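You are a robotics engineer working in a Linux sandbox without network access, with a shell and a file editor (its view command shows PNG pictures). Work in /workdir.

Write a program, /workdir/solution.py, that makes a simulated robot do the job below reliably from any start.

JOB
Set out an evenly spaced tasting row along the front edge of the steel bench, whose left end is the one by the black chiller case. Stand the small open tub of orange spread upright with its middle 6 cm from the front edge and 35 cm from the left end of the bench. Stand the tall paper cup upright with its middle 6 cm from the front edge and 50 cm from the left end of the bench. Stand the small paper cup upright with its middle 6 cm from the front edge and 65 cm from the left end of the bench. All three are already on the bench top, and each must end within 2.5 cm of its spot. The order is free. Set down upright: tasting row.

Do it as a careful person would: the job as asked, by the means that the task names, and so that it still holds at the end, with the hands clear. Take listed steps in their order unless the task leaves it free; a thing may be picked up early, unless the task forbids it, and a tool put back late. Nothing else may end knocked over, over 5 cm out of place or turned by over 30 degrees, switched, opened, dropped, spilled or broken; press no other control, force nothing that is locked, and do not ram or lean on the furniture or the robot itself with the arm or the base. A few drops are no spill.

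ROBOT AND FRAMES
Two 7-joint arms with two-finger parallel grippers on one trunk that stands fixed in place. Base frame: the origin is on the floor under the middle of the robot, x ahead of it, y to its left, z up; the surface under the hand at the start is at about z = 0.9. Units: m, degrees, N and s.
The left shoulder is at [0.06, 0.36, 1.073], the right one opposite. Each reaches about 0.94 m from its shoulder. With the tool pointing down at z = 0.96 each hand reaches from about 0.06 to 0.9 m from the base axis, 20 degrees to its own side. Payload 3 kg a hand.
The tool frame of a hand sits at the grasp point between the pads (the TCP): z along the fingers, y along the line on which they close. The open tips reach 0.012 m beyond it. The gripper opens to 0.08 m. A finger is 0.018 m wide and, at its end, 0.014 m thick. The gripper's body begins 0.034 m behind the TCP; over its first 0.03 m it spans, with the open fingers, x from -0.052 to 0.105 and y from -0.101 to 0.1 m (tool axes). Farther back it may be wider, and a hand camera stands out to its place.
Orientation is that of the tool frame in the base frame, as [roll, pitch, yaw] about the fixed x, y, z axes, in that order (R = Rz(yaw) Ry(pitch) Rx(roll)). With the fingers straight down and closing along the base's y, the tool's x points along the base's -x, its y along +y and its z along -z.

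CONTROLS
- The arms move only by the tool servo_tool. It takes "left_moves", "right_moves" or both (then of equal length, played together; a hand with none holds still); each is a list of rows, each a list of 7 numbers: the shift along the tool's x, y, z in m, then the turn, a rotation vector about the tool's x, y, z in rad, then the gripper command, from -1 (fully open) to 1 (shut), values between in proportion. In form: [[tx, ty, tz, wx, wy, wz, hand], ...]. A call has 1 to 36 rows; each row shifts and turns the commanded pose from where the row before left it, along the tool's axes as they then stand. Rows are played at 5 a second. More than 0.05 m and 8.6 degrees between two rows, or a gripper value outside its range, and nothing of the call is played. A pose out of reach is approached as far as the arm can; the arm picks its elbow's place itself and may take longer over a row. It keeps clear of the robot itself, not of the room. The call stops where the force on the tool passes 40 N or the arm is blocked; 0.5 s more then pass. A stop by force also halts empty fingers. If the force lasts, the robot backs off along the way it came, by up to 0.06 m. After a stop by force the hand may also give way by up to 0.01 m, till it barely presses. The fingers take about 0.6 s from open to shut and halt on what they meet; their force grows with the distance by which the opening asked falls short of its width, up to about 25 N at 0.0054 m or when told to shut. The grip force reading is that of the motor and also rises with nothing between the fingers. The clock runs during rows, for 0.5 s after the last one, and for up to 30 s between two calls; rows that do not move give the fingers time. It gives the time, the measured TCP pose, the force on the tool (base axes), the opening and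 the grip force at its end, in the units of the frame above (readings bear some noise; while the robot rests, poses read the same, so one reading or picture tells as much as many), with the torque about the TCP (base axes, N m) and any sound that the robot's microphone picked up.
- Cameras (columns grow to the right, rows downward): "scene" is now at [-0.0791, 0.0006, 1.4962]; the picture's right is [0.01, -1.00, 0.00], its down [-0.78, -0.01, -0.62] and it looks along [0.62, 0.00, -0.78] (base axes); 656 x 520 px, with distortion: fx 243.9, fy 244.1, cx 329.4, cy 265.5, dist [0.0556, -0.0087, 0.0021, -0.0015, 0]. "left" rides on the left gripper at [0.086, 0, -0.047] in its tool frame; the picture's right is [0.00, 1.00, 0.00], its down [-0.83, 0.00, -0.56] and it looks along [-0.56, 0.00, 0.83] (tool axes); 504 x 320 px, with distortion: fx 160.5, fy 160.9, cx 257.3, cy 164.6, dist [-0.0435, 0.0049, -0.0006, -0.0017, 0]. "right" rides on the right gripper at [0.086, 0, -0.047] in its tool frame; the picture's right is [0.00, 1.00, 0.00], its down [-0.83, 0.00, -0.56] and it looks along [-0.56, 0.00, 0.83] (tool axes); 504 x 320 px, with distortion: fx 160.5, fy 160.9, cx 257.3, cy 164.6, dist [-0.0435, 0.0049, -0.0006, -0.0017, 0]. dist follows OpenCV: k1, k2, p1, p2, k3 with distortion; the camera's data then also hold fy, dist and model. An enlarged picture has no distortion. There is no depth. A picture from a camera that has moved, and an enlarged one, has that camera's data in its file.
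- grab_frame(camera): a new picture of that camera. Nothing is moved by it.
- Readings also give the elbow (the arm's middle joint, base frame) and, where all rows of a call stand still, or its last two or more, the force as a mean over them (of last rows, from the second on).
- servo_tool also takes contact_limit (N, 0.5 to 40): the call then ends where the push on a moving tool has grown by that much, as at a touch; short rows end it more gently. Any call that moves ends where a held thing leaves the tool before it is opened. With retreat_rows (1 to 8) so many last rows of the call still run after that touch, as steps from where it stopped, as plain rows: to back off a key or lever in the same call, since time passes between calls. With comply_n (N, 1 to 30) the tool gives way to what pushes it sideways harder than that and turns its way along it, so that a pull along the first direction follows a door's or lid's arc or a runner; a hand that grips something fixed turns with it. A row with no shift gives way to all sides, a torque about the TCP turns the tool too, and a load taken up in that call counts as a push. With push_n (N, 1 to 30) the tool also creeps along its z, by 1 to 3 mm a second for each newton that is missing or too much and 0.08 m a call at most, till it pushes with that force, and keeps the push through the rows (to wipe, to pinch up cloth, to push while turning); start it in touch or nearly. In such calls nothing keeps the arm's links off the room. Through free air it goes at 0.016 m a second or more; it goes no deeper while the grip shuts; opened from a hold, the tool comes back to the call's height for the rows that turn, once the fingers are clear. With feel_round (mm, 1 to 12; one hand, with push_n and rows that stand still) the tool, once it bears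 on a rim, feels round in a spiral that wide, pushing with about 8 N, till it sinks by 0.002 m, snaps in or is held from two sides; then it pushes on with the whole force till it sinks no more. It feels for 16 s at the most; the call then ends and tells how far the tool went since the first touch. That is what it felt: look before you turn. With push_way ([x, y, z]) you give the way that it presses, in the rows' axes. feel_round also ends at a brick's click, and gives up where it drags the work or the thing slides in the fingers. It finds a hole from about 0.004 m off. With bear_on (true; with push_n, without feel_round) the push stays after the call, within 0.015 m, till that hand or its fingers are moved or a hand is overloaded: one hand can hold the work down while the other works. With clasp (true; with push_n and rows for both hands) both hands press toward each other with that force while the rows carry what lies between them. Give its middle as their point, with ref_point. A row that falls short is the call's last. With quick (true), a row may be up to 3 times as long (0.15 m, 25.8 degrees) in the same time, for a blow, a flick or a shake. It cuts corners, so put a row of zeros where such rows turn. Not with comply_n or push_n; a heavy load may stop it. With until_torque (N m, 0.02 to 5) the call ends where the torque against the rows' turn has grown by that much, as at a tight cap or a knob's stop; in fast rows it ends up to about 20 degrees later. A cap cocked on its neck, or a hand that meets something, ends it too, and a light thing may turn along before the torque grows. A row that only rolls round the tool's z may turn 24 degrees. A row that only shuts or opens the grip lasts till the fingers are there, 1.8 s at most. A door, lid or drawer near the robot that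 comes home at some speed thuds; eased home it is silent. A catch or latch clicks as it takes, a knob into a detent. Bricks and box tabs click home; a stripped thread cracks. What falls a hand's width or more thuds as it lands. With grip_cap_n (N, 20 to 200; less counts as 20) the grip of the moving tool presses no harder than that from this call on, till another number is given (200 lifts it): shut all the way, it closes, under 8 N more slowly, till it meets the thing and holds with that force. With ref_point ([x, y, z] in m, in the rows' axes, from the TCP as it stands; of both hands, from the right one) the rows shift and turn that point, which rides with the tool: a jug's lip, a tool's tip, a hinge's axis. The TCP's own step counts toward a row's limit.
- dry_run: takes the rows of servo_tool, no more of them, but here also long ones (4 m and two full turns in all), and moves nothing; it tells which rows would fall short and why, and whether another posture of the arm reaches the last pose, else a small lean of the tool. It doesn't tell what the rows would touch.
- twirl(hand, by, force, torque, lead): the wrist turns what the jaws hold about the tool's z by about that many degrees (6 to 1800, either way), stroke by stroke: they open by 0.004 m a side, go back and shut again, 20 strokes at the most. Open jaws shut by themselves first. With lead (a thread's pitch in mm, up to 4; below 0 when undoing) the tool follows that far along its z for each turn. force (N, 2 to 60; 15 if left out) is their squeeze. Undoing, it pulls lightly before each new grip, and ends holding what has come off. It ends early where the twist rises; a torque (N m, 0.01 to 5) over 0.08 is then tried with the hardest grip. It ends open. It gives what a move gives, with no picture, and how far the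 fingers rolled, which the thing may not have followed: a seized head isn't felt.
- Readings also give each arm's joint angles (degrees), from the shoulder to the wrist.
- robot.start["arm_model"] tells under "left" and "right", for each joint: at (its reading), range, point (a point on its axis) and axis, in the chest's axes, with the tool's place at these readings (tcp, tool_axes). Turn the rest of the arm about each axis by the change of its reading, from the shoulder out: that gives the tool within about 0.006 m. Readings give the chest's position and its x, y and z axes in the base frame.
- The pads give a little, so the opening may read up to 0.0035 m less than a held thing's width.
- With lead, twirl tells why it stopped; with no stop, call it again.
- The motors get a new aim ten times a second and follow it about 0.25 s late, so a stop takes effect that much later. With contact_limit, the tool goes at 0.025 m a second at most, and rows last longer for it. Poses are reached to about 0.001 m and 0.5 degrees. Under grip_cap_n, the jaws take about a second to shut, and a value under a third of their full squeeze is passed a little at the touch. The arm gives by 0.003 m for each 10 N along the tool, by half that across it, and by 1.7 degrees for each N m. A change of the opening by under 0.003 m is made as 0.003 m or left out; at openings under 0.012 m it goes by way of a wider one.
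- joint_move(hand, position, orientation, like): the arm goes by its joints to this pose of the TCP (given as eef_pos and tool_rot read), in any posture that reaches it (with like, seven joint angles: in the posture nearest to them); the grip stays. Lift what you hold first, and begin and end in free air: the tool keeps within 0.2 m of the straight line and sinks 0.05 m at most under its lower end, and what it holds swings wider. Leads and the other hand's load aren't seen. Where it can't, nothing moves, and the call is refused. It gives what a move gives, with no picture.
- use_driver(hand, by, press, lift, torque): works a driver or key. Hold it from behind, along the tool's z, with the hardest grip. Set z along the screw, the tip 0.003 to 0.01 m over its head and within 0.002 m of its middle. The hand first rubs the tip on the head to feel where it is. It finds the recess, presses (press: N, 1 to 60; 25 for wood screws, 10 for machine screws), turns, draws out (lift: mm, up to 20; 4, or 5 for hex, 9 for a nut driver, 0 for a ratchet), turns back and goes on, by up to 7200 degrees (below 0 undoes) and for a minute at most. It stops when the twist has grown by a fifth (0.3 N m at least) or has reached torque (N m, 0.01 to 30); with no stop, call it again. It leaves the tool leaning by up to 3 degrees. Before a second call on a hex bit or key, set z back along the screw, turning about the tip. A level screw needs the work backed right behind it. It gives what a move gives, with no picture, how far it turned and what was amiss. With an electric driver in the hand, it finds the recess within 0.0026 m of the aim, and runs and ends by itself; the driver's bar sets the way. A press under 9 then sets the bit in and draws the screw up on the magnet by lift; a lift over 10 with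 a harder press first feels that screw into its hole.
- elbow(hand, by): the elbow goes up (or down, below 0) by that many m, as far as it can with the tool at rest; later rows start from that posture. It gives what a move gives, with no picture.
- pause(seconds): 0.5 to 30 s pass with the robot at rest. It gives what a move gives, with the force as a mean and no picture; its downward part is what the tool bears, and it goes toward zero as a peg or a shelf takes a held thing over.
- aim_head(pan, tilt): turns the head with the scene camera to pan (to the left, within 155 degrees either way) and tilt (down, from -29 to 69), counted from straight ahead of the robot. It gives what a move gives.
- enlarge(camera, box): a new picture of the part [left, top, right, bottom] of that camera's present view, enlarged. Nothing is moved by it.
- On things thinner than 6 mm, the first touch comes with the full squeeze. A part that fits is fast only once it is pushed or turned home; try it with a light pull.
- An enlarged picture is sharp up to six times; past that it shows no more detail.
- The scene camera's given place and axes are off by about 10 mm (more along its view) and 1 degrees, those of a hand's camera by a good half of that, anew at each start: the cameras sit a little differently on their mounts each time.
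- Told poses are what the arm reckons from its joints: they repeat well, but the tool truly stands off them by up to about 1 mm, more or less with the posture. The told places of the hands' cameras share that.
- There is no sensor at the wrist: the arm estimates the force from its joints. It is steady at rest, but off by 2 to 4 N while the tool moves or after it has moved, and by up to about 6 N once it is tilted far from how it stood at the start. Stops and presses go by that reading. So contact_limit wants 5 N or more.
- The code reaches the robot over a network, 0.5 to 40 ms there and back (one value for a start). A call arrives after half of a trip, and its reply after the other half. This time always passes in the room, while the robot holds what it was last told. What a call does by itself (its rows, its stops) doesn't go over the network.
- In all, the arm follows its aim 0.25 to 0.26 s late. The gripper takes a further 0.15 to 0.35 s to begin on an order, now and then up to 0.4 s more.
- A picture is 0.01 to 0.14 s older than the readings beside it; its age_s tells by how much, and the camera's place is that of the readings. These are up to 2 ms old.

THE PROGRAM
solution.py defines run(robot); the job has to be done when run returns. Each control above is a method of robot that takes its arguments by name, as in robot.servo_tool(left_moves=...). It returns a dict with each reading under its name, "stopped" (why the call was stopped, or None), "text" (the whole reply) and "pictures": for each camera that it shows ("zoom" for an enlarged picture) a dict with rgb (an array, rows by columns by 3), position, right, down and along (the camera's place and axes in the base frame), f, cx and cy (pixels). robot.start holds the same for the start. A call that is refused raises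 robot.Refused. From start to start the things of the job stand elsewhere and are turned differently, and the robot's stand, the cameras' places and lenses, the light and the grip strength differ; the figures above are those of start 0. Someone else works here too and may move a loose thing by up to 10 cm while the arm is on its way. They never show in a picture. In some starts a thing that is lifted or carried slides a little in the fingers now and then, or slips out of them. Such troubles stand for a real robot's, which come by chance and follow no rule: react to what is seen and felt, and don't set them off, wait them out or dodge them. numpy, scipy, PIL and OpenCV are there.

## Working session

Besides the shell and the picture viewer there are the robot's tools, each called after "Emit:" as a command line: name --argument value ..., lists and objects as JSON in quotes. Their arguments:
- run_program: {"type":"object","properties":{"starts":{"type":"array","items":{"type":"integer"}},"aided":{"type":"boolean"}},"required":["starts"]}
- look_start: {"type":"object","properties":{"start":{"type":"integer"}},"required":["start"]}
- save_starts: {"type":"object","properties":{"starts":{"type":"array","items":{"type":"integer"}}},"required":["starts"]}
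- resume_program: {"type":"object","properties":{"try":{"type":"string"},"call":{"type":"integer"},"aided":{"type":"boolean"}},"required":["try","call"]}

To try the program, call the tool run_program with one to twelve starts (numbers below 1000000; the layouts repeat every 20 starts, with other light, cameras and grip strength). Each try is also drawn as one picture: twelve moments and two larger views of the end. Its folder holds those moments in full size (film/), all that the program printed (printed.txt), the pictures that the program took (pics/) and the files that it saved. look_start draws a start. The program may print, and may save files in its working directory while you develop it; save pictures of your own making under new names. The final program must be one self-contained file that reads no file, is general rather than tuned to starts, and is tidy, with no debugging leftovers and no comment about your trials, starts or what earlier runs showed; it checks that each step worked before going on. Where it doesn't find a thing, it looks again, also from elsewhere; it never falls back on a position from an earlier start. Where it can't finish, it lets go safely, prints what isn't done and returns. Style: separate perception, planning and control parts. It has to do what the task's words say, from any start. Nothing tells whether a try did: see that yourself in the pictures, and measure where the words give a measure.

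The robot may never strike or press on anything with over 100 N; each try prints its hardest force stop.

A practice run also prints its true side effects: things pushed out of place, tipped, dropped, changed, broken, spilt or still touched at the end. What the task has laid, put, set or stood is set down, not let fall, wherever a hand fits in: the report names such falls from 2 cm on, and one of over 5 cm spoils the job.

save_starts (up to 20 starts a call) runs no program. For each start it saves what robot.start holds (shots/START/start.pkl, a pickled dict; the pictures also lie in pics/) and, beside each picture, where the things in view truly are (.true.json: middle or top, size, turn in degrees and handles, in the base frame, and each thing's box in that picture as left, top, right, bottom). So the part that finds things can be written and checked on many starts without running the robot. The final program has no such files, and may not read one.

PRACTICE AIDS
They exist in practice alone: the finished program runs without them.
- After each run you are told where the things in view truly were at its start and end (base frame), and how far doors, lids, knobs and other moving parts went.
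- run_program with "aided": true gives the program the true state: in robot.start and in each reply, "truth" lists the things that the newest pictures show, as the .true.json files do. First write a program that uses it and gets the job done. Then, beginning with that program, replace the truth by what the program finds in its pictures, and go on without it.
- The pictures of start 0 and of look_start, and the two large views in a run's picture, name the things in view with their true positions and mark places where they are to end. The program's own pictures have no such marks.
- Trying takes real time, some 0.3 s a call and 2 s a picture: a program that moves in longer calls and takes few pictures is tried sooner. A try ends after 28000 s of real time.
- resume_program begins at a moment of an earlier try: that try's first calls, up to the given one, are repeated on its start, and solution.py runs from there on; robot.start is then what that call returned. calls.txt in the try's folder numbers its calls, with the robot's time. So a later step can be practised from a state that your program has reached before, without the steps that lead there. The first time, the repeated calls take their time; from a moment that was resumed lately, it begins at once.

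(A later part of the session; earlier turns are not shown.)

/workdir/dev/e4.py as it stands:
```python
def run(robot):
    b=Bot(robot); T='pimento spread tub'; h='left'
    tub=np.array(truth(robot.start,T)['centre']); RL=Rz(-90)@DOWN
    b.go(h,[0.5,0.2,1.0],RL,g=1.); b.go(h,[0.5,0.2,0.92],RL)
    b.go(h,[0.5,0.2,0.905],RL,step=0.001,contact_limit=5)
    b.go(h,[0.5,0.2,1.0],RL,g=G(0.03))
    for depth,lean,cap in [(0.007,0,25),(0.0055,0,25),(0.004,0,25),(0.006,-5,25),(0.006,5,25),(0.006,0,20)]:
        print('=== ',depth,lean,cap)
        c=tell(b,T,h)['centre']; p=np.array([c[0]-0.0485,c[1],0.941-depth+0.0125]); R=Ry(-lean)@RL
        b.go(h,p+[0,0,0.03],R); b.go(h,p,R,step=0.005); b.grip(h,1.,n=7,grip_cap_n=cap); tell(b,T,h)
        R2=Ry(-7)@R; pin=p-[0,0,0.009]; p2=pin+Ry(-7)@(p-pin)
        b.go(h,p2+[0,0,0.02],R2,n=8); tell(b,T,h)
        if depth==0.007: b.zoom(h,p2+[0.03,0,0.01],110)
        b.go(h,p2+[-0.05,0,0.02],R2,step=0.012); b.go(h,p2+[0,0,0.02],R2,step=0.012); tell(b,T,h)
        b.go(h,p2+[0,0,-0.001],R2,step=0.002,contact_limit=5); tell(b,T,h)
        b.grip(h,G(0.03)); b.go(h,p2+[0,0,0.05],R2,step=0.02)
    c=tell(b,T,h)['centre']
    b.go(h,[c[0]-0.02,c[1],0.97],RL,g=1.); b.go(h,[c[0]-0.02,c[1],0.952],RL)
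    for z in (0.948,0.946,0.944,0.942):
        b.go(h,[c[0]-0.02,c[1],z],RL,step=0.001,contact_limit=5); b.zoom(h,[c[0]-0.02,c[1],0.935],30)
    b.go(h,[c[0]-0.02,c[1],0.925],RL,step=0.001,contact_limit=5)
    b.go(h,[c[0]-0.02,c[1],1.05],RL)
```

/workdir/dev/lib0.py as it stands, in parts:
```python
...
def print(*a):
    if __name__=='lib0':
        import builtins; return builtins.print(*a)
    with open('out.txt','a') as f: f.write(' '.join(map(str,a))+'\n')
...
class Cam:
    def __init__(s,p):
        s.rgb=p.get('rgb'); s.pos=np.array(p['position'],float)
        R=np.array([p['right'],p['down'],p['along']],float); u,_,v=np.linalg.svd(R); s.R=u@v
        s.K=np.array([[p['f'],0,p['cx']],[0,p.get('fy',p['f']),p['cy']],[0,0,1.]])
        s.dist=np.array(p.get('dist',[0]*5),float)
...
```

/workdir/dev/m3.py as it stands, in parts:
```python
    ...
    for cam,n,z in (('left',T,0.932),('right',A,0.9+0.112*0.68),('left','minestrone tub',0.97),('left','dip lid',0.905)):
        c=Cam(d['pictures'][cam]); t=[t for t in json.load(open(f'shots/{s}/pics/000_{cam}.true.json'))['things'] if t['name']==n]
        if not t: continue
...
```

```bash
cd /workdir; cat > dev/main.py <<'E'
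"""Sets out a tasting row along the front edge of the steel bench.

The tub and the two cups are round and open, and two of them are wider than the
jaws. So each is pinched by its wall, carried just above the top, set down by
touch and then measured again. All lengths are in m, all angles in degrees.
"""
from dataclasses import dataclass
from typing import NamedTuple

import cv2
import numpy as np
from scipy import ndimage, optimize, signal
from scipy.spatial.transform import Rotation


# ------------------------------------------------------------------ the job

@dataclass(frozen=True)
class Thing:
    name: str
    hand: str
    from_left: float    # its spot, from the bench's left end
    is_cup: bool
    height: float
    radius: float       # outside, at the rim
    foot_radius: float
    ring_height: float  # the circle it is measured by: a cup's rim, the spread's surface
    ring_radius: float
    bite: float         # how far the fingertips go below the rim; they stay above the spread
    lean: float         # of the tool, so that the pinched thing hangs upright


THINGS = (
    Thing("tub of spread", "left", 0.35, False, 0.041, 0.050, 0.044, 0.0320, 0.0478, 0.0073, 8.0),
    Thing("tall paper cup", "right", 0.50, True, 0.112, 0.045, 0.029, 0.1105, 0.0442, 0.020, 9.0),
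    Thing("small paper cup", "right", 0.65, True, 0.070, 0.0325, 0.0215, 0.0685, 0.0318, 0.020, 10.0),
)
FROM_FRONT = 0.06
ON_SPOT = 0.012         # a thing measured farther than this from its spot is moved again
NOMINAL_TOP = 0.9
UP = np.array([0.0, 0.0, 1.0])


class Trouble(Exception):
    """A step that cannot be done."""


def unit(angle):
    """Level direction(s) at that angle from the base's x."""
    angle = np.radians(angle)
    return np.stack([np.cos(angle), np.sin(angle)], axis=-1)


def at_height(xy, z):
    xy = np.asarray(xy, float)
    return np.concatenate([xy, np.full(xy.shape[:-1] + (1,), z)], axis=-1)


def distance(a, b):
    return np.linalg.norm(np.subtract(a, b), axis=-1)


# --------------------------------------------------------------- perception

class View:
    """A picture with its camera; mount corrects the camera's given place and axes."""

    def __init__(self, picture, mount=(0.0,) * 6):
        self.picture = picture
        self.rgb = np.asarray(picture["rgb"])
        self.size = np.array(self.rgb.shape[1::-1])
        axes = np.array([picture["right"], picture["down"], picture["along"]], float)
        self.origin = np.asarray(picture["position"], float) + np.asarray(mount[:3]) @ axes
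        self.axes = Rotation.from_rotvec(np.array(mount[3:])).as_matrix().T @ axes
        self.focal = np.array([picture["f"], picture.get("fy", picture["f"])], float)
        self.middle = np.array([picture["cx"], picture["cy"]], float)
        self.dist = picture.get("dist", (0.0,) * 5)

    def pixels(self, points):
        """Where the points show; NaN for those far off to the side or behind."""
        local = (points - self.origin) @ self.axes.T
        ahead = local[..., 2] > 0.4 * np.linalg.norm(local, axis=-1)
        depth = np.where(ahead, local[..., 2], np.nan)
        x, y = local[..., 0] / depth, local[..., 1] / depth
        k1, k2, p1, p2, k3 = self.dist
        r2 = x * x + y * y
        gain = 1 + r2 * (k1 + r2 * (k2 + r2 * k3))
        bent = np.stack([x * gain + 2 * p1 * x * y + p2 * (r2 + 2 * x * x),
                         y * gain + 2 * p2 * x * y + p1 * (r2 + 2 * y * y)], axis=-1)
        return bent * self.focal + self.middle

    def sample(self, image, points):
        """Values of a one-channel image at the points; NaN outside the picture."""
        pixels = np.nan_to_num(self.pixels(points), nan=-9.0)
        return ndimage.map_coordinates(image, [pixels[..., 1], pixels[..., 0]], order=1, cval=np.nan)

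    def on_plane(self, pixels, z):
        """Where the rays of an enlarged (undistorted) picture meet the level plane at z."""
        rays = at_height((pixels - self.middle) / self.focal, 1.0) @ self.axes
        return self.origin[:2] + rays[:, :2] * ((z - self.origin[2]) / rays[:, 2:])

    def box_round(self, centre, z, radius):
        """The part of the picture that holds a level circle, or None if little of it shows."""
        pixels = self.pixels(at_height(centre + radius * unit(np.arange(0, 360, 10)), z))
        if np.mean(np.all((pixels >= 0) & (pixels < self.size), axis=1)) < 0.4:
            return None
        low = np.maximum(np.nanmin(pixels, axis=0), 0)
        high = np.minimum(np.nanmax(pixels, axis=0), self.size)
        return [int(v) for v in (*low, *high)] if min(high - low) >= 12 else None


def tan_map(rgb):
    """How much each pixel has the colour of the spread and of the cups' sleeves, 0 to 1."""
    image = cv2.GaussianBlur(rgb.astype(np.float32), (0, 0), 0.6) + 2
    cast = np.median((image / image.mean(axis=2, keepdims=True))[::3, ::3].reshape(-1, 3), axis=0)
    hue, saturation, value = cv2.split(cv2.cvtColor(image / cast / 255, cv2.COLOR_RGB2HSV))
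    return (np.interp(hue, [16, 22, 38, 46], [0, 1, 1, 0])
            * np.interp(saturation, [0.12, 0.28], [0, 1])
            * np.interp(value, [0.05, 0.10], [0, 1]))


def colour_match(view, thing, places, top):
    """How well the picture's colours fit the thing standing upright at each place, up to 1."""
    tan = tan_map(view.rgb)
    to_camera = view.origin[:2] - places
    facing = np.degrees(np.arctan2(to_camera[:, 1], to_camera[:, 0]))

    def share(level, radius, angles):
        xy = places[:, None] + radius * unit(facing[:, None] + np.asarray(angles))
        return np.nan_to_num(view.sample(tan, at_height(xy, top + level))).mean(axis=1)

    def wall(part, angles, off=0.0):
        radius = thing.foot_radius + part * (thing.radius - thing.foot_radius)
        return share(part * thing.height, radius + off, angles)

    around = np.arange(0, 360, 45)
    if not thing.is_cup:
        inside = sum(share(thing.ring_height, k * thing.ring_radius, around) for k in (0.3, 0.8)) / 2
        return inside - share(thing.ring_height, 1.3 * thing.ring_radius, around)
    front, sides = np.linspace(-55, 55, 5), (-90, 90)
    sleeve = (wall(0.28, front) + wall(0.68, front)) / 2
    mouth = share(thing.height, 0.7 * thing.radius, around)
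    beside = (wall(0.28, sides, 0.012) + wall(0.68, sides, 0.012)) / 2
    return sleeve - 0.3 * wall(0.48, front) - 0.7 * mouth - 0.4 * beside


def likely_places(view, thing, top, count=3):
    """The places on the bench where the colours suggest the thing, best first."""
    x, y = np.meshgrid(np.arange(0.2, 1.0, 0.006), np.arange(-0.75, 0.7, 0.006))
    places = np.column_stack([x.ravel(), y.ravel()])
    score = colour_match(view, thing, places, top)
    found = []
    while len(found) < count and score.max() > 0.25:
        found.append(places[score.argmax()])
        score[distance(places, found[-1]) < 0.05] = 0
    return found


class Ring(NamedTuple):
    centre: np.ndarray
    picture: dict
    pixels: np.ndarray  # points of the ring in that picture


def trace_ring(view, thing, guess, z, reach):
    """The thing's ring in an enlarged picture, at height z and within reach of guess, or None."""
    cell = 0.0005
    half = int((thing.ring_radius + reach + 0.008) / cell)
    steps = np.arange(-half, half + 1) * cell
    offsets = np.stack(np.meshgrid(steps, steps, indexing="ij"), axis=-1)
    grid = at_height(guess + offsets, z)
    red, green, blue = cv2.split(view.rgb.astype(np.float32) + 8)
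    if thing.is_cup:
        plane = view.sample(np.log(red + green + blue), grid)
        strength = (ndimage.gaussian_filter(plane, 1.2) - ndimage.gaussian_filter(plane, 3.0)) / 0.02
    else:
        plane = view.sample(np.log(red / blue), grid)
        strength = ndimage.gaussian_gradient_magnitude(plane, 1.5) / 0.04
    strength = np.nan_to_num(strength)

    spokes = unit(np.arange(0, 360, 4))
    from_guess = np.linalg.norm(offsets, axis=-1)
    best = (-np.inf, None, None)
    for radius in thing.ring_radius * np.linspace(0.94, 1.06, 7):
        kernel = np.exp(-((from_guess - radius) / 0.0007) ** 2)
        votes = signal.fftconvolve(np.clip(strength, -1, 1), kernel / kernel.sum(), mode="same")
        votes[from_guess > reach] = -np.inf
        if votes.max() > best[0]:
            best = (votes.max(), offsets.reshape(-1, 2)[votes.argmax()], radius)
    _, centre, radius = best

    radii = radius + np.linspace(-0.002, 0.002, 21)
    probes = centre + spokes[:, None] * radii[:, None]
    profile = ndimage.map_coordinates(strength, np.moveaxis(probes / cell + half, -1, 0), order=1)
    points = probes[np.arange(len(spokes)), profile.argmax(axis=1)][profile.max(axis=1) > 0.4]
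    if len(points) < 0.5 * len(spokes):
        return None
    fit = optimize.least_squares(lambda p: distance(points, p[:2]) - p[2], [*centre, radius],
                                 loss="cauchy", f_scale=0.0004)
    points = points[np.abs(fit.fun) < 0.0008]
    if len(points) < 0.5 * len(spokes):
        return None
    return Ring(guess + fit.x[:2], view.picture, view.pixels(at_height(guess + points, z)))


def fit_mount(rings, thing, top):
    """The camera correction and the centre that make views of one ring agree, or None."""
    def misfit(p):
        errors = [distance(View(ring.picture, p[:6]).on_plane(ring.pixels, top + thing.ring_height),
                           p[6:8]) - p[8] for ring in rings]
        return np.concatenate([e / 0.001 for e in errors] + [p[:3] / 0.006, p[3:6] / 0.01])

    fit = optimize.least_squares(misfit, [0.0] * 6 + [*rings[0].centre, thing.ring_radius], x_scale=0.01)
    agree = np.std(fit.fun[:-6]) < 0.7 and np.abs(fit.fun[-6:]).max() < 5
    return (fit.x[:6], fit.x[6:8]) if agree else None


def first_edge(view, start, outward, turns, span, reach, top):
    """The first long straight edge met on the way outward from start, in the top's plane.

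    Returns a point on it and its outward angle (outward plus one of turns), or None.
    """
    shade = np.log(view.rgb.mean(axis=2) + 10)
    out = np.arange(0, reach, 0.002)
    side = np.linspace(*span, 128)

    def profile_at(angle):
        xy = start + out[:, None, None] * unit(angle) + side[:, None] * unit(angle + 90)
        strips = view.sample(shade, at_height(xy, top)).reshape(len(out), 16, -1).mean(axis=2)
        slope = np.ma.masked_invalid(np.abs(np.gradient(strips, axis=0)))
        return np.where(slope.count(axis=1) >= 8, np.ma.median(slope, axis=1).filled(np.nan), np.nan)

    def sharpest(angles):
        return max(angles, key=lambda angle: np.nansum(profile_at(angle) ** 2))

    angle = outward
    if len(turns):
        angle = sharpest(sharpest(outward + turns) + np.linspace(-0.6, 0.6, 9))
    profile = profile_at(angle)
    if np.isnan(profile).all():
        return None
    least = max(0.015, 4 * np.nanpercentile(profile, 25))
    peaks, _ = signal.find_peaks(np.nan_to_num(profile), height=least, prominence=0.5 * least)
    return (start + out[peaks[0]] * unit(angle), angle) if len(peaks) else None


class Bench(NamedTuple):
    corner: np.ndarray  # front left
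    inward: float       # angle of the direction from the front edge to the back

    def point(self, from_front, from_left):
        return self.corner + from_front * unit(self.inward) + from_left * unit(self.inward - 90)

    def spot(self, thing):
        return self.point(FROM_FRONT, thing.from_left)


def find_bench(view, places, top):
    """The bench's front left corner, sought outward from the things that stand on it."""
    front_x, left_y = np.min(places, axis=0)[0] - 0.015, np.max(places, axis=0)[1]
    front = first_edge(view, np.array([front_x, left_y - 0.1]), 180, np.arange(-10, 11),
                       (-0.25, 0.25), 0.45, top)
    if front is None:
        return None
    point, outward = front
    end = first_edge(view, point, outward - 90, (), (-0.25, -0.02), 0.9, top)
    return None if end is None else Bench(end[0], outward - 180)


def agreed_bench(benches):
    """The mean of the most sightings that put the row in the same place; two at least."""
    rows = np.array([[bench.spot(thing) for thing in THINGS] for bench in benches])
    groups = [np.flatnonzero(distance(rows, row).max(axis=1) < 0.008) for row in rows]
    group = max(groups, key=len, default=())
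    if len(group) < 2 or 2 * len(group) <= len(benches):
        return None
    return Bench(np.mean([benches[i].corner for i in group], axis=0),
                 np.mean([benches[i].inward for i in group]))


class Camera:
    """One of the robot's cameras, with the correction found for its mount."""

    def __init__(self, robot, name):
        self.robot, self.name = robot, name
        self.mount = np.zeros(6)

    def view(self):
        return View(self.robot.grab_frame(camera=self.name)["pictures"][self.name], self.mount)

    def enlarged(self, box):
        return View(self.robot.enlarge(camera=self.name, box=box)["pictures"]["zoom"], self.mount)

    def ring_near(self, view, thing, guess, top, reach):
        """Traces the thing's ring near guess; view is this camera's picture from where it is."""
        z = top + thing.ring_height
        box = view.box_round(guess, z, thing.ring_radius + reach + 0.008)
        return None if box is None else trace_ring(self.enlarged(box), thing, guess, z, reach)

    def search(self, view, thing, top):
        """The thing's ring anywhere in view, where its colours and its size both fit, or None."""
        for guess in likely_places(view, thing, top):
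            ring = self.ring_near(view, thing, guess, top, 0.02)
            if ring is not None and colour_match(view, thing, ring.centre[None], top)[0] > 0.15:
                return ring
        return None


# ----------------------------------------------------------------- planning

TIP = 0.012             # from the TCP to the fingertips
BODY_BACK = 0.034       # from the TCP back to the gripper's body
BODY_X, BODY_Y = (-0.052, 0.105), (-0.101, 0.101)
WALL_INSET = 0.0022     # from a rim's outside to the middle of its wall
LIFT = 0.015
TRAVEL_HEIGHT = 0.18    # of the TCP over the top: clear of all that stands loose on it
MARGIN = 0.015
OUTSIDE = {"left": 1, "right": -1}
FINGERS_DOWN = np.diag([-1.0, 1.0, -1.0])


class Pose(NamedTuple):
    position: np.ndarray
    rotation: np.ndarray

    def raised(self, height):
        return Pose(self.position + height * UP, self.rotation)

    def backed(self, length):
        return Pose(self.position - length * self.rotation[:, 2], self.rotation)


def down_pose(xy, z, yaw=0.0):
    return Pose(at_height(xy, z), Rotation.from_euler("z", yaw, degrees=True).as_matrix() @ FINGERS_DOWN)


def park_pose(hand, top):
    return down_pose((0.38, 0.3 * OUTSIDE[hand]), top + 0.34)


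def look_poses(thing, place, top):
    """Poses on the robot's side of place that show it from different angles and heights."""
    side = OUTSIDE[thing.hand]
    return [down_pose((max(place[0] - back, 0.32), place[1] + side * aside), top + height, -side * yaw)
            for back, aside, height, yaw in ((0.09, -0.05, 0.26, 0), (0.08, 0.08, 0.22, 0),
                                             (0.11, 0.06, 0.26, 90), (0.08, -0.04, 0.22, 90))]


def bench_poses(bench, top):
    """Poses of the left hand that show the bench's front left corner."""
    return [down_pose(bench.point(from_front, from_left), top + height, bench.inward + yaw)
            for from_front, from_left, height, yaw in ((0.04, 0.28, 0.32, 0), (0.08, 0.26, 0.28, 30),
                                                       (0.02, 0.22, 0.26, 0), (0.10, 0.32, 0.34, 60))]


def pinch_pose(thing, centre, heading, top):
    """The tool astride the wall; heading points from the pinch to the thing's centre."""
    angles = [-90 * OUTSIDE[thing.hand], -thing.lean, heading]
    rotation = Rotation.from_euler("zyz", angles, degrees=True).as_matrix() @ FINGERS_DOWN
    rim = at_height(centre - (thing.radius - WALL_INSET) * unit(heading), top + thing.height)
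    return Pose(rim + (thing.bite - TIP) * rotation[:, 2], rotation)


def clearance(thing, route, heading, others):
    """The least gap that the held thing and the gripper's body leave to the others on a route."""
    centres = np.concatenate([np.linspace(a, b, 30) for a, b in zip(route, route[1:])])
    held = pinch_pose(thing, np.zeros(2), heading, 0.0)
    underside = held.position[2] + BODY_BACK - BODY_Y[1] * np.sin(np.radians(thing.lean))
    gaps = [np.inf]
    for other, place in others.items():
        gaps.append(distance(centres, place).min() - thing.radius - other.radius)
        if other.height > underside - 0.01:
            local = (place - centres - held.position[:2]) @ held.rotation[:2, :2]
            nearest = np.clip(local, (BODY_X[0], BODY_Y[0]), (BODY_X[1], BODY_Y[1]))
            gaps.append(distance(local, nearest).min() - other.radius)
    return min(gaps)


class Move(NamedTuple):
    heading: float
    route: list         # of the thing's centre


def possible_moves(thing, places, bench):
    """Ways to take the thing to its spot without touching the others, best first."""
    start, spot = places[thing], bench.spot(thing)
    others = {other: place for other, place in places.items() if other is not thing}
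    detours = sorted((bench.point(u, v) for u in np.arange(FROM_FRONT, 0.21, 0.035)
                      for v in np.arange(0.2, 0.95, 0.05)),
                     key=lambda via: distance(start, via) + distance(via, spot))
    routes = [[start, spot]] + [[start, via, spot] for via in detours]
    ranked = []
    for turn in (0, 25, -25, 50, -50, 80, -80):
        heading = bench.inward + turn * OUTSIDE[thing.hand]
        room = min(clearance(thing, [end, end], heading, others) for end in (start, spot))
        if room <= 0:
            continue
        route = next((r for r in routes
                      if clearance(thing, r, heading, others) >= min(MARGIN, 0.9 * room)), None)
        if route is not None:
            ranked.append((room < MARGIN, Move(heading, route)))
    return [move for _, move in sorted(ranked, key=lambda entry: entry[0])]


# ------------------------------------------------------------------ control

JAWS_OPEN = 0.032
GRIP_CAP = 30
TOUCH = 6
ROW_TIME = 0.2


def rows_between(start, end, shares, grip):
    """Servo rows along the straight way between two poses, cut at these shares of it."""
    turn = Rotation.from_matrix(start.rotation.T @ end.rotation).as_rotvec()
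    rows = []
    for before, after in zip(shares, shares[1:]):
        axes = start.rotation @ Rotation.from_rotvec(before * turn).as_matrix()
        shift = axes.T @ (end.position - start.position)
        rows.append([*((after - before) * np.concatenate([shift, turn])).tolist(), grip])
    return rows


class Arm:
    """One arm; aim is the pose that it was last commanded to."""

    def __init__(self, robot, hand):
        self.robot, self.hand = robot, hand
        self.reading = robot.start
        self.aim = self.measured()
        self.grip = -1.0

    def measured(self):
        rotation = Rotation.from_euler("xyz", self.reading[f"{self.hand}_tool_rot"], degrees=True)
        return Pose(np.array(self.reading[f"{self.hand}_eef_pos"], float), rotation.as_matrix())

    def holds_wall(self):
        return self.grip == 1.0 and self.reading[f"{self.hand}_opening"] > 0.0015

    def _play(self, rows, **options):
        """Plays the rows; False if a call was stopped or fell short."""
        for first in range(0, len(rows), 36):
            self.reading = self.robot.servo_tool(**{f"{self.hand}_moves": rows[first:first + 36]}, **options)
            if self.reading["stopped"] or "out of reach" in self.reading["text"]:
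                self.aim = self.measured()
                return False
        return True

    def move(self, pose, speed=0.15, touch=None):
        """Goes straight to the pose, or till it is pushed with touch newtons; True if it got there."""
        angle = np.degrees(Rotation.from_matrix(self.aim.rotation.T @ pose.rotation).magnitude())
        count = int(max(distance(self.aim.position, pose.position) / (speed * ROW_TIME), angle / 5)) + 1
        shares = np.linspace(0, 1, count + 1)
        if touch is None:
            shares = (1 - np.cos(np.pi * shares)) / 2
        rows = rows_between(self.aim, pose, [*shares, 1.0], self.grip)
        self.aim = pose
        if not self._play(rows, **({} if touch is None else {"contact_limit": touch})):
            return False
        if distance(self.measured().position, pose.position) > 0.008:
            self.aim = self.measured()
            return False
        return True

    def reaches(self, poses):
        rows = [row for start, end in zip([self.aim] + poses, poses)
                for row in rows_between(start, end, [0, 0.5, 1], self.grip)]
        return "fall short" not in self.robot.dry_run(**{f"{self.hand}_moves": rows})["text"]

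    def set_jaws(self, opening):
        self.grip = 1.0 - opening / 0.04
        self._play([[0.0] * 6 + [self.grip]] * 5, grip_cap_n=GRIP_CAP)

    def trim_height(self):
        """Takes out what the tool's measured height is off from its aim."""
        wanted = self.aim
        error = wanted.position[2] - self.measured().position[2]
        if 0.0005 < abs(error) < 0.003:
            self.move(wanted.raised(error))

    def rise_to(self, z):
        """Draws the tool back along its fingers till it is at z or higher."""
        if self.aim.position[2] < z - 0.001:
            self.move(self.aim.backed((z - self.aim.position[2]) / -self.aim.rotation[2, 2]), 0.08)

    def travel(self, pose, top):
        """Goes over the things to a pose at travel height or above."""
        self.rise_to(top + TRAVEL_HEIGHT)
        if self.aim.position[2] < top + TRAVEL_HEIGHT - 0.02:
            raise Trouble(f"the {self.hand} hand cannot rise")
        arrived = self.move(pose)
        if self.reading["stopped"]:
            raise Trouble(f"the {self.hand} hand was stopped on its way")
        return arrived

    def feel_down(self, lowest):
        """Sinks slowly till it touches twice at one height; False if it got to lowest instead."""
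        last = np.inf
        while not self.move(self.aim.raised(lowest - self.aim.position[2]), 0.008, TOUCH):
            if last - self.aim.position[2] < 0.001:
                return True
            last = self.aim.position[2]
            if last - lowest < 0.003:
                return True
        return False


# ------------------------------------------------------------- the sequence

class TastingRow:
    def __init__(self, robot):
        self.robot = robot
        self.arms = {hand: Arm(robot, hand) for hand in OUTSIDE}
        self.cameras = {name: Camera(robot, name) for name in ("left", "right", "scene")}
        self.top = NOMINAL_TOP
        self.bench = None
        self.places = {}
        self.failed_headings = {thing: [] for thing in THINGS}

    def unfinished(self):
        return [thing for thing in THINGS if self.bench is None or thing not in self.places
                or distance(self.places[thing], self.bench.spot(thing)) > ON_SPOT]

    def park(self, hand):
        pose = park_pose(hand, self.top)
        if distance(self.arms[hand].aim.position, pose.position) > 0.01:
            self.arms[hand].travel(pose, self.top)

    def working_arm(self, hand):
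        """That hand's arm, with the other one out of its way."""
        self.park("left" if hand == "right" else "right")
        return self.arms[hand]

    def scene_guesses(self, thing):
        """Rough places of the thing as the head sees it with both hands parked."""
        for hand in self.arms:
            self.park(hand)
        camera = self.cameras["scene"]
        for pan in (0, 20, -20):
            self.robot.aim_head(pan=pan, tilt=42)
            view = camera.enlarged([180, 150, 476, 385])
            yield from likely_places(view, thing, self.top, 2)

    def find(self, thing, guess=None):
        """Measures where the thing stands upright, looking from more places till it shows."""
        arm, camera = self.working_arm(thing.hand), self.cameras[thing.hand]

        def poses():
            yield None
            if guess is not None:
                yield from look_poses(thing, guess, self.top)[::-1]
            for place in self.scene_guesses(thing):
                yield from look_poses(thing, place, self.top)[::2]

        self.places.pop(thing, None)
        for pose in poses():
            if pose is not None:
                arm.travel(pose, self.top)
            ring = camera.search(camera.view(), thing, self.top)
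            if ring is not None:
                self.places[thing] = ring.centre
                return
        raise Trouble(f"the {thing.name} is not seen standing upright")

    def calibrate(self, thing):
        """Corrects a hand camera's mount from views of one thing."""
        camera = self.cameras[thing.hand]
        for _ in range(4):
            rings = []
            for pose in look_poses(thing, self.places[thing], self.top):
                self.working_arm(thing.hand).travel(pose, self.top)
                rings.append(camera.ring_near(camera.view(), thing, self.places[thing], self.top, 0.03))
            rings = [ring for ring in rings if ring is not None]
            fit = fit_mount(rings, thing, self.top) if len(rings) >= 3 else None
            if fit is not None:
                camera.mount, self.places[thing] = fit
                return
            self.find(thing, self.places[thing])
        raise Trouble(f"the views of the {thing.name} do not agree")

    def sight_bench(self):
        return find_bench(self.cameras["left"].view(), list(self.places.values()), self.top)

    def first_sight_of_bench(self):
        park = park_pose("left", self.top).position
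        for back, aside, yaw in ((0, 0, 0), (0.06, -0.05, 0), (-0.08, 0.04, 40), (0, 0, -60)):
            pose = down_pose(park[:2] + (-back, aside), park[2], yaw)
            self.working_arm("left").travel(pose, self.top)
            bench = self.sight_bench()
            if bench is not None:
                return bench
        raise Trouble("the bench's front left corner is not seen")

    def feel_top(self, bench):
        """Touches the bench at a free place for the height of its top."""
        arm = self.working_arm("left")
        free = max((bench.point(0.07, v) for v in (0.22, 0.32, 0.42)),
                   key=lambda xy: distance(list(self.places.values()), xy).min())
        arm.travel(down_pose(free, self.top + TRAVEL_HEIGHT, bench.inward - 90), self.top)
        arm.set_jaws(JAWS_OPEN)
        arm.move(arm.aim.raised(TIP + 0.03 - TRAVEL_HEIGHT), 0.025, TOUCH)
        if not arm.feel_down(self.top + TIP - 0.03):
            raise Trouble("the bench's top is not felt")
        self.top = arm.measured().position[2] - TIP

    def measure_bench(self, rough):
        sightings = []
        for pose in bench_poses(rough, self.top):
            self.working_arm("left").travel(pose, self.top)
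            bench = self.sight_bench()
            sightings += [] if bench is None else [bench]
            self.bench = agreed_bench(sightings)
            if self.bench is not None:
                return
        raise Trouble("the views of the bench's edges do not agree")

    def survey(self):
        for hand in self.arms:
            self.park(hand)
        for thing in THINGS:
            self.find(thing)
        rough = self.first_sight_of_bench()
        self.feel_top(rough)
        tub, tall_cup, small_cup = THINGS
        self.calibrate(tub)
        self.measure_bench(rough)
        self.calibrate(tall_cup)
        self.find(small_cup, self.places[small_cup])

    def stands_still(self, thing, within):
        """Looks again from where the hand is; True if the thing is where it was thought to be."""
        camera, before = self.cameras[thing.hand], self.places[thing]
        ring = camera.ring_near(camera.view(), thing, before, self.top, 0.015)
        if ring is None:
            return False
        self.places[thing] = ring.centre
        return distance(ring.centre, before) < within

    def choose_move(self, thing):
        """The best move that the arm reaches, or None."""
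        arm, tried = self.arms[thing.hand], self.failed_headings[thing]
        moves = possible_moves(thing, self.places, self.bench)
        for move in sorted(moves, key=lambda m: tried.count(m.heading) // 2):
            poses = [pinch_pose(thing, centre, move.heading, self.top) for centre in move.route]
            if arm.reaches([self.above(poses[0])] + [pose.raised(-0.01) for pose in poses]):
                return move
        return None

    def above(self, pose):
        return pose.backed((self.top + TRAVEL_HEIGHT - pose.position[2]) / -pose.rotation[2, 2])

    def pinch(self, thing, heading):
        """Closes the jaws on the wall, if the thing is seen to stay put; True if they hold it."""
        arm = self.arms[thing.hand]

        def target():
            return pinch_pose(thing, self.places[thing], heading, self.top)

        if arm.grip == 1.0 or arm.grip == -1.0:
            arm.set_jaws(JAWS_OPEN)
        if not (arm.travel(self.above(target()), self.top) and self.stands_still(thing, 0.015)):
            return False
        if not arm.move(target().backed(thing.bite + 0.015), 0.025, TOUCH + 2):
            self.failed_headings[thing].append(heading)
            return False
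        if not self.stands_still(thing, 0.005):
            return False
        self.robot.pause(seconds=0.5)
        if not self.stands_still(thing, 0.0015):
            return False
        if not arm.move(target(), 0.025, TOUCH):
            self.failed_headings[thing].append(heading)
            return False
        arm.trim_height()
        if not self.stands_still(thing, 0.005):
            return False
        arm.set_jaws(0.0)
        if not arm.holds_wall():
            self.failed_headings[thing].append(heading)
        return arm.holds_wall()

    def carry(self, thing, move):
        """Lifts the thing and takes it along the route, for as long as it is held."""
        arm = self.arms[thing.hand]
        legs = [(arm.aim.raised(LIFT), 0.02)]
        legs += [(pinch_pose(thing, centre, move.heading, self.top).raised(LIFT), 0.05)
                 for centre in move.route[1:]]
        for pose, speed in legs:
            if not (arm.move(pose, speed) and arm.holds_wall()):
                return

    def let_go(self, arm, rest_z):
        """Sets down what the arm holds, whose tool is at rest_z when it stands, and draws back."""
        if arm.holds_wall():
            arm.feel_down(rest_z - 0.001)
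            arm.set_jaws(JAWS_OPEN)
        arm.rise_to(self.top + TRAVEL_HEIGHT)

    def transfer(self, thing, move):
        """One try at taking the thing to its spot; ends by measuring where it stands."""
        arm = self.arms[thing.hand]
        held = pinch_pose(thing, np.zeros(2), move.heading, self.top).position
        guess = self.places[thing]
        try:
            if self.pinch(thing, move.heading):
                del self.places[thing]
                self.carry(thing, move)
                guess = arm.aim.position[:2] - held[:2]
        finally:
            self.let_go(arm, held[2])
        self.find(thing, guess)

    def move_next(self):
        for thing in self.unfinished():
            self.working_arm(thing.hand)
            move = self.choose_move(thing)
            if move is not None:
                return self.transfer(thing, move)
        raise Trouble("there is no free way to a spot")

    def check_all(self):
        for thing in THINGS[::-1]:
            place = self.places[thing]
            self.working_arm(thing.hand).travel(look_poses(thing, place, self.top)[-1], self.top)
            if not self.stands_still(thing, 0.015):
                self.find(thing, place)

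    def do(self):
        self.survey()
        for _ in range(30):
            if self.unfinished():
                self.move_next()
            if not self.unfinished():
                self.check_all()
                if not self.unfinished():
                    return
        raise Trouble("too many tries")


def run(robot):
    job = TastingRow(robot)
    for step in (job.do, lambda: job.park("left"), lambda: job.park("right")):
        try:
            step()
        except (Trouble, robot.Refused) as trouble:
            print(f"Stopped: {trouble}.")
    left_over = job.unfinished()
    for thing in left_over:
        print(f"Not done: the {thing.name} is not confirmed upright on its spot.")
    if not left_over:
        print("The tasting row is set out.")
E
cat > dev/off.py <<'E'
import sys,pickle,time;sys.path.insert(0,'dev')
import numpy as np, main as M
N=dict(zip(['pimento spread tub','paper cup','used tasting cup'],M.THINGS))
def tr(e,n):
    for t in e['truth']:
        if t['name']==n: return np.array(t.get('centre',t.get('top')))
for s in (1,2,5,9):
    L=pickle.load(open(f'runs/005_start{s}/log.pkl','rb')); print('==',s)
    mount={'scene':np.zeros(6)}
    for h,n in (('left','pimento spread tub'),('right','paper cup')):
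        rings=[M.trace_ring(M.View(e['pic']),N[n],tr(e,n)[:2]+0.01,0.9+N[n].ring_height,0.025) for e in L if e['cam']==h and e['tag'].startswith('calz')]
        f=M.fit_mount(rings,N[n],0.9); mount[h]=f[0]; print(h,[len(r.pixels) for r in rings],(f[0][:3]*1e3).round(1),((f[1]-tr(L[0],n)[:2])*1e3).round(1))
    b=tr(L[0],'packing bench'); cor=np.array([b[0]-0.405,b[1]+0.98]); pl=[tr(L[0],n)[:2] for n in N]
    for e in L:
        v=M.View(e['pic'],mount[e['cam']]); tag=e['tag']
        if tag in('survey','surveyz','final','cal0','cal3') or tag.startswith(('hover ','after')):
            out=[]
            for n,t in N.items():
                if tr(e,n) is None or (tag[:5] in('hover','after') and n not in tag) or (e['cam']!='scene' and e['cam']!=t.hand): continue
                t0=time.time(); c=M.likely_places(v,t,0.9); sc=M.colour_match(v,t,np.array(c),0.9) if c else []
                out.append(n[:3]+' '+' '.join(f'{M.distance(p,tr(e,n)[:2])*1e3:.0f}/{q:.2f}' for p,q in zip(c,sc)))
            print('  ',tag[:9],e['cam'],' | '.join(out))
        if e['cam']=='left' and tag in('survey','edge1','cal1'):
            t0=time.time(); B=M.find_bench(v,pl,0.9); print('   bench',tag,B and (((B.corner-cor)*1e3).round(1),round(B.inward,2)),round(time.time()-t0,2))
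E
python3 dev/off.py
```

```text
== 1
left [90, 88, 90, 90] [ 2.  -0.7 -8.1] [-0.1  0.7]
right [66, 89, 69, 89] [ 0.5 -2.1 -0.2] [0.3 0.2]
   survey scene pim 16/1.00 246/0.78 274/0.63 | pap 17/0.77 267/0.57 68/0.44 | use 15/0.66 189/0.65 481/0.50
   surveyz scene pim 12/1.00 244/0.69 286/0.64 | pap 17/0.99 262/0.60 487/0.54 | use 16/0.88 181/0.82 438/0.54
   survey left pim 2/1.00 261/0.74 438/0.63
   bench survey (array([ 5.2, -1.1]), np.float64(-0.6)) 0.1
   survey right pap 7/0.66 240/0.54 310/0.48 | use 182/0.65 451/0.51 472/0.46
   cal0 left pim 6/1.00 244/0.58 245/0.56
   bench cal1 None 0.09
   cal3 left pim 6/1.00 275/0.75 298/0.43
   bench edge1 None 0.1
   cal0 right pap 1/0.61 246/0.59 704/0.50 | use 5/0.69 180/0.67 446/0.52
   cal3 right pap 248/0.53 318/0.48 321/0.30 | use 454/0.58 481/0.47 519/0.45
   hover pim left pim 6/1.00 333/0.68 210/0.29
   after pim left pim 6/1.00 423/0.56 476/0.55
   hover pap right pap 350/0.50 5/0.44 286/0.41
   after pap right pap 208/0.49 2/0.44 130/0.42
   hover use right use 366/0.75 426/0.58 511/0.48
   after use right use 173/0.91 1/0.40 246/0.40
   final scene pim 12/1.00 163/0.71 294/0.53 | pap 18/0.72 137/0.58 533/0.42 | use 151/0.67 18/0.59 297/0.56
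   final left pim 10/1.00 156/0.73 288/0.57
   final right pap 8/0.76 137/0.57 191/0.46 | use 149/0.68 312/0.55 774/0.53
== 2
left [90, 88, 89, 90] [ -1.8   0.8 -12. ] [0.2 1.4]Traceback (most recent call last):
  File "/workdir/dev/off.py", line 12, in <module>
    f=M.fit_mount(rings,N[n],0.9); mount[h]=f[0]; print(h,[len(r.pixels) for r in rings],(f[0][:3]*1e3).round(1),((f[1]-tr(L[0],n)[:2])*1e3).round(1))
                                            ~^^^
TypeError: 'NoneType' object is not subscriptable
```

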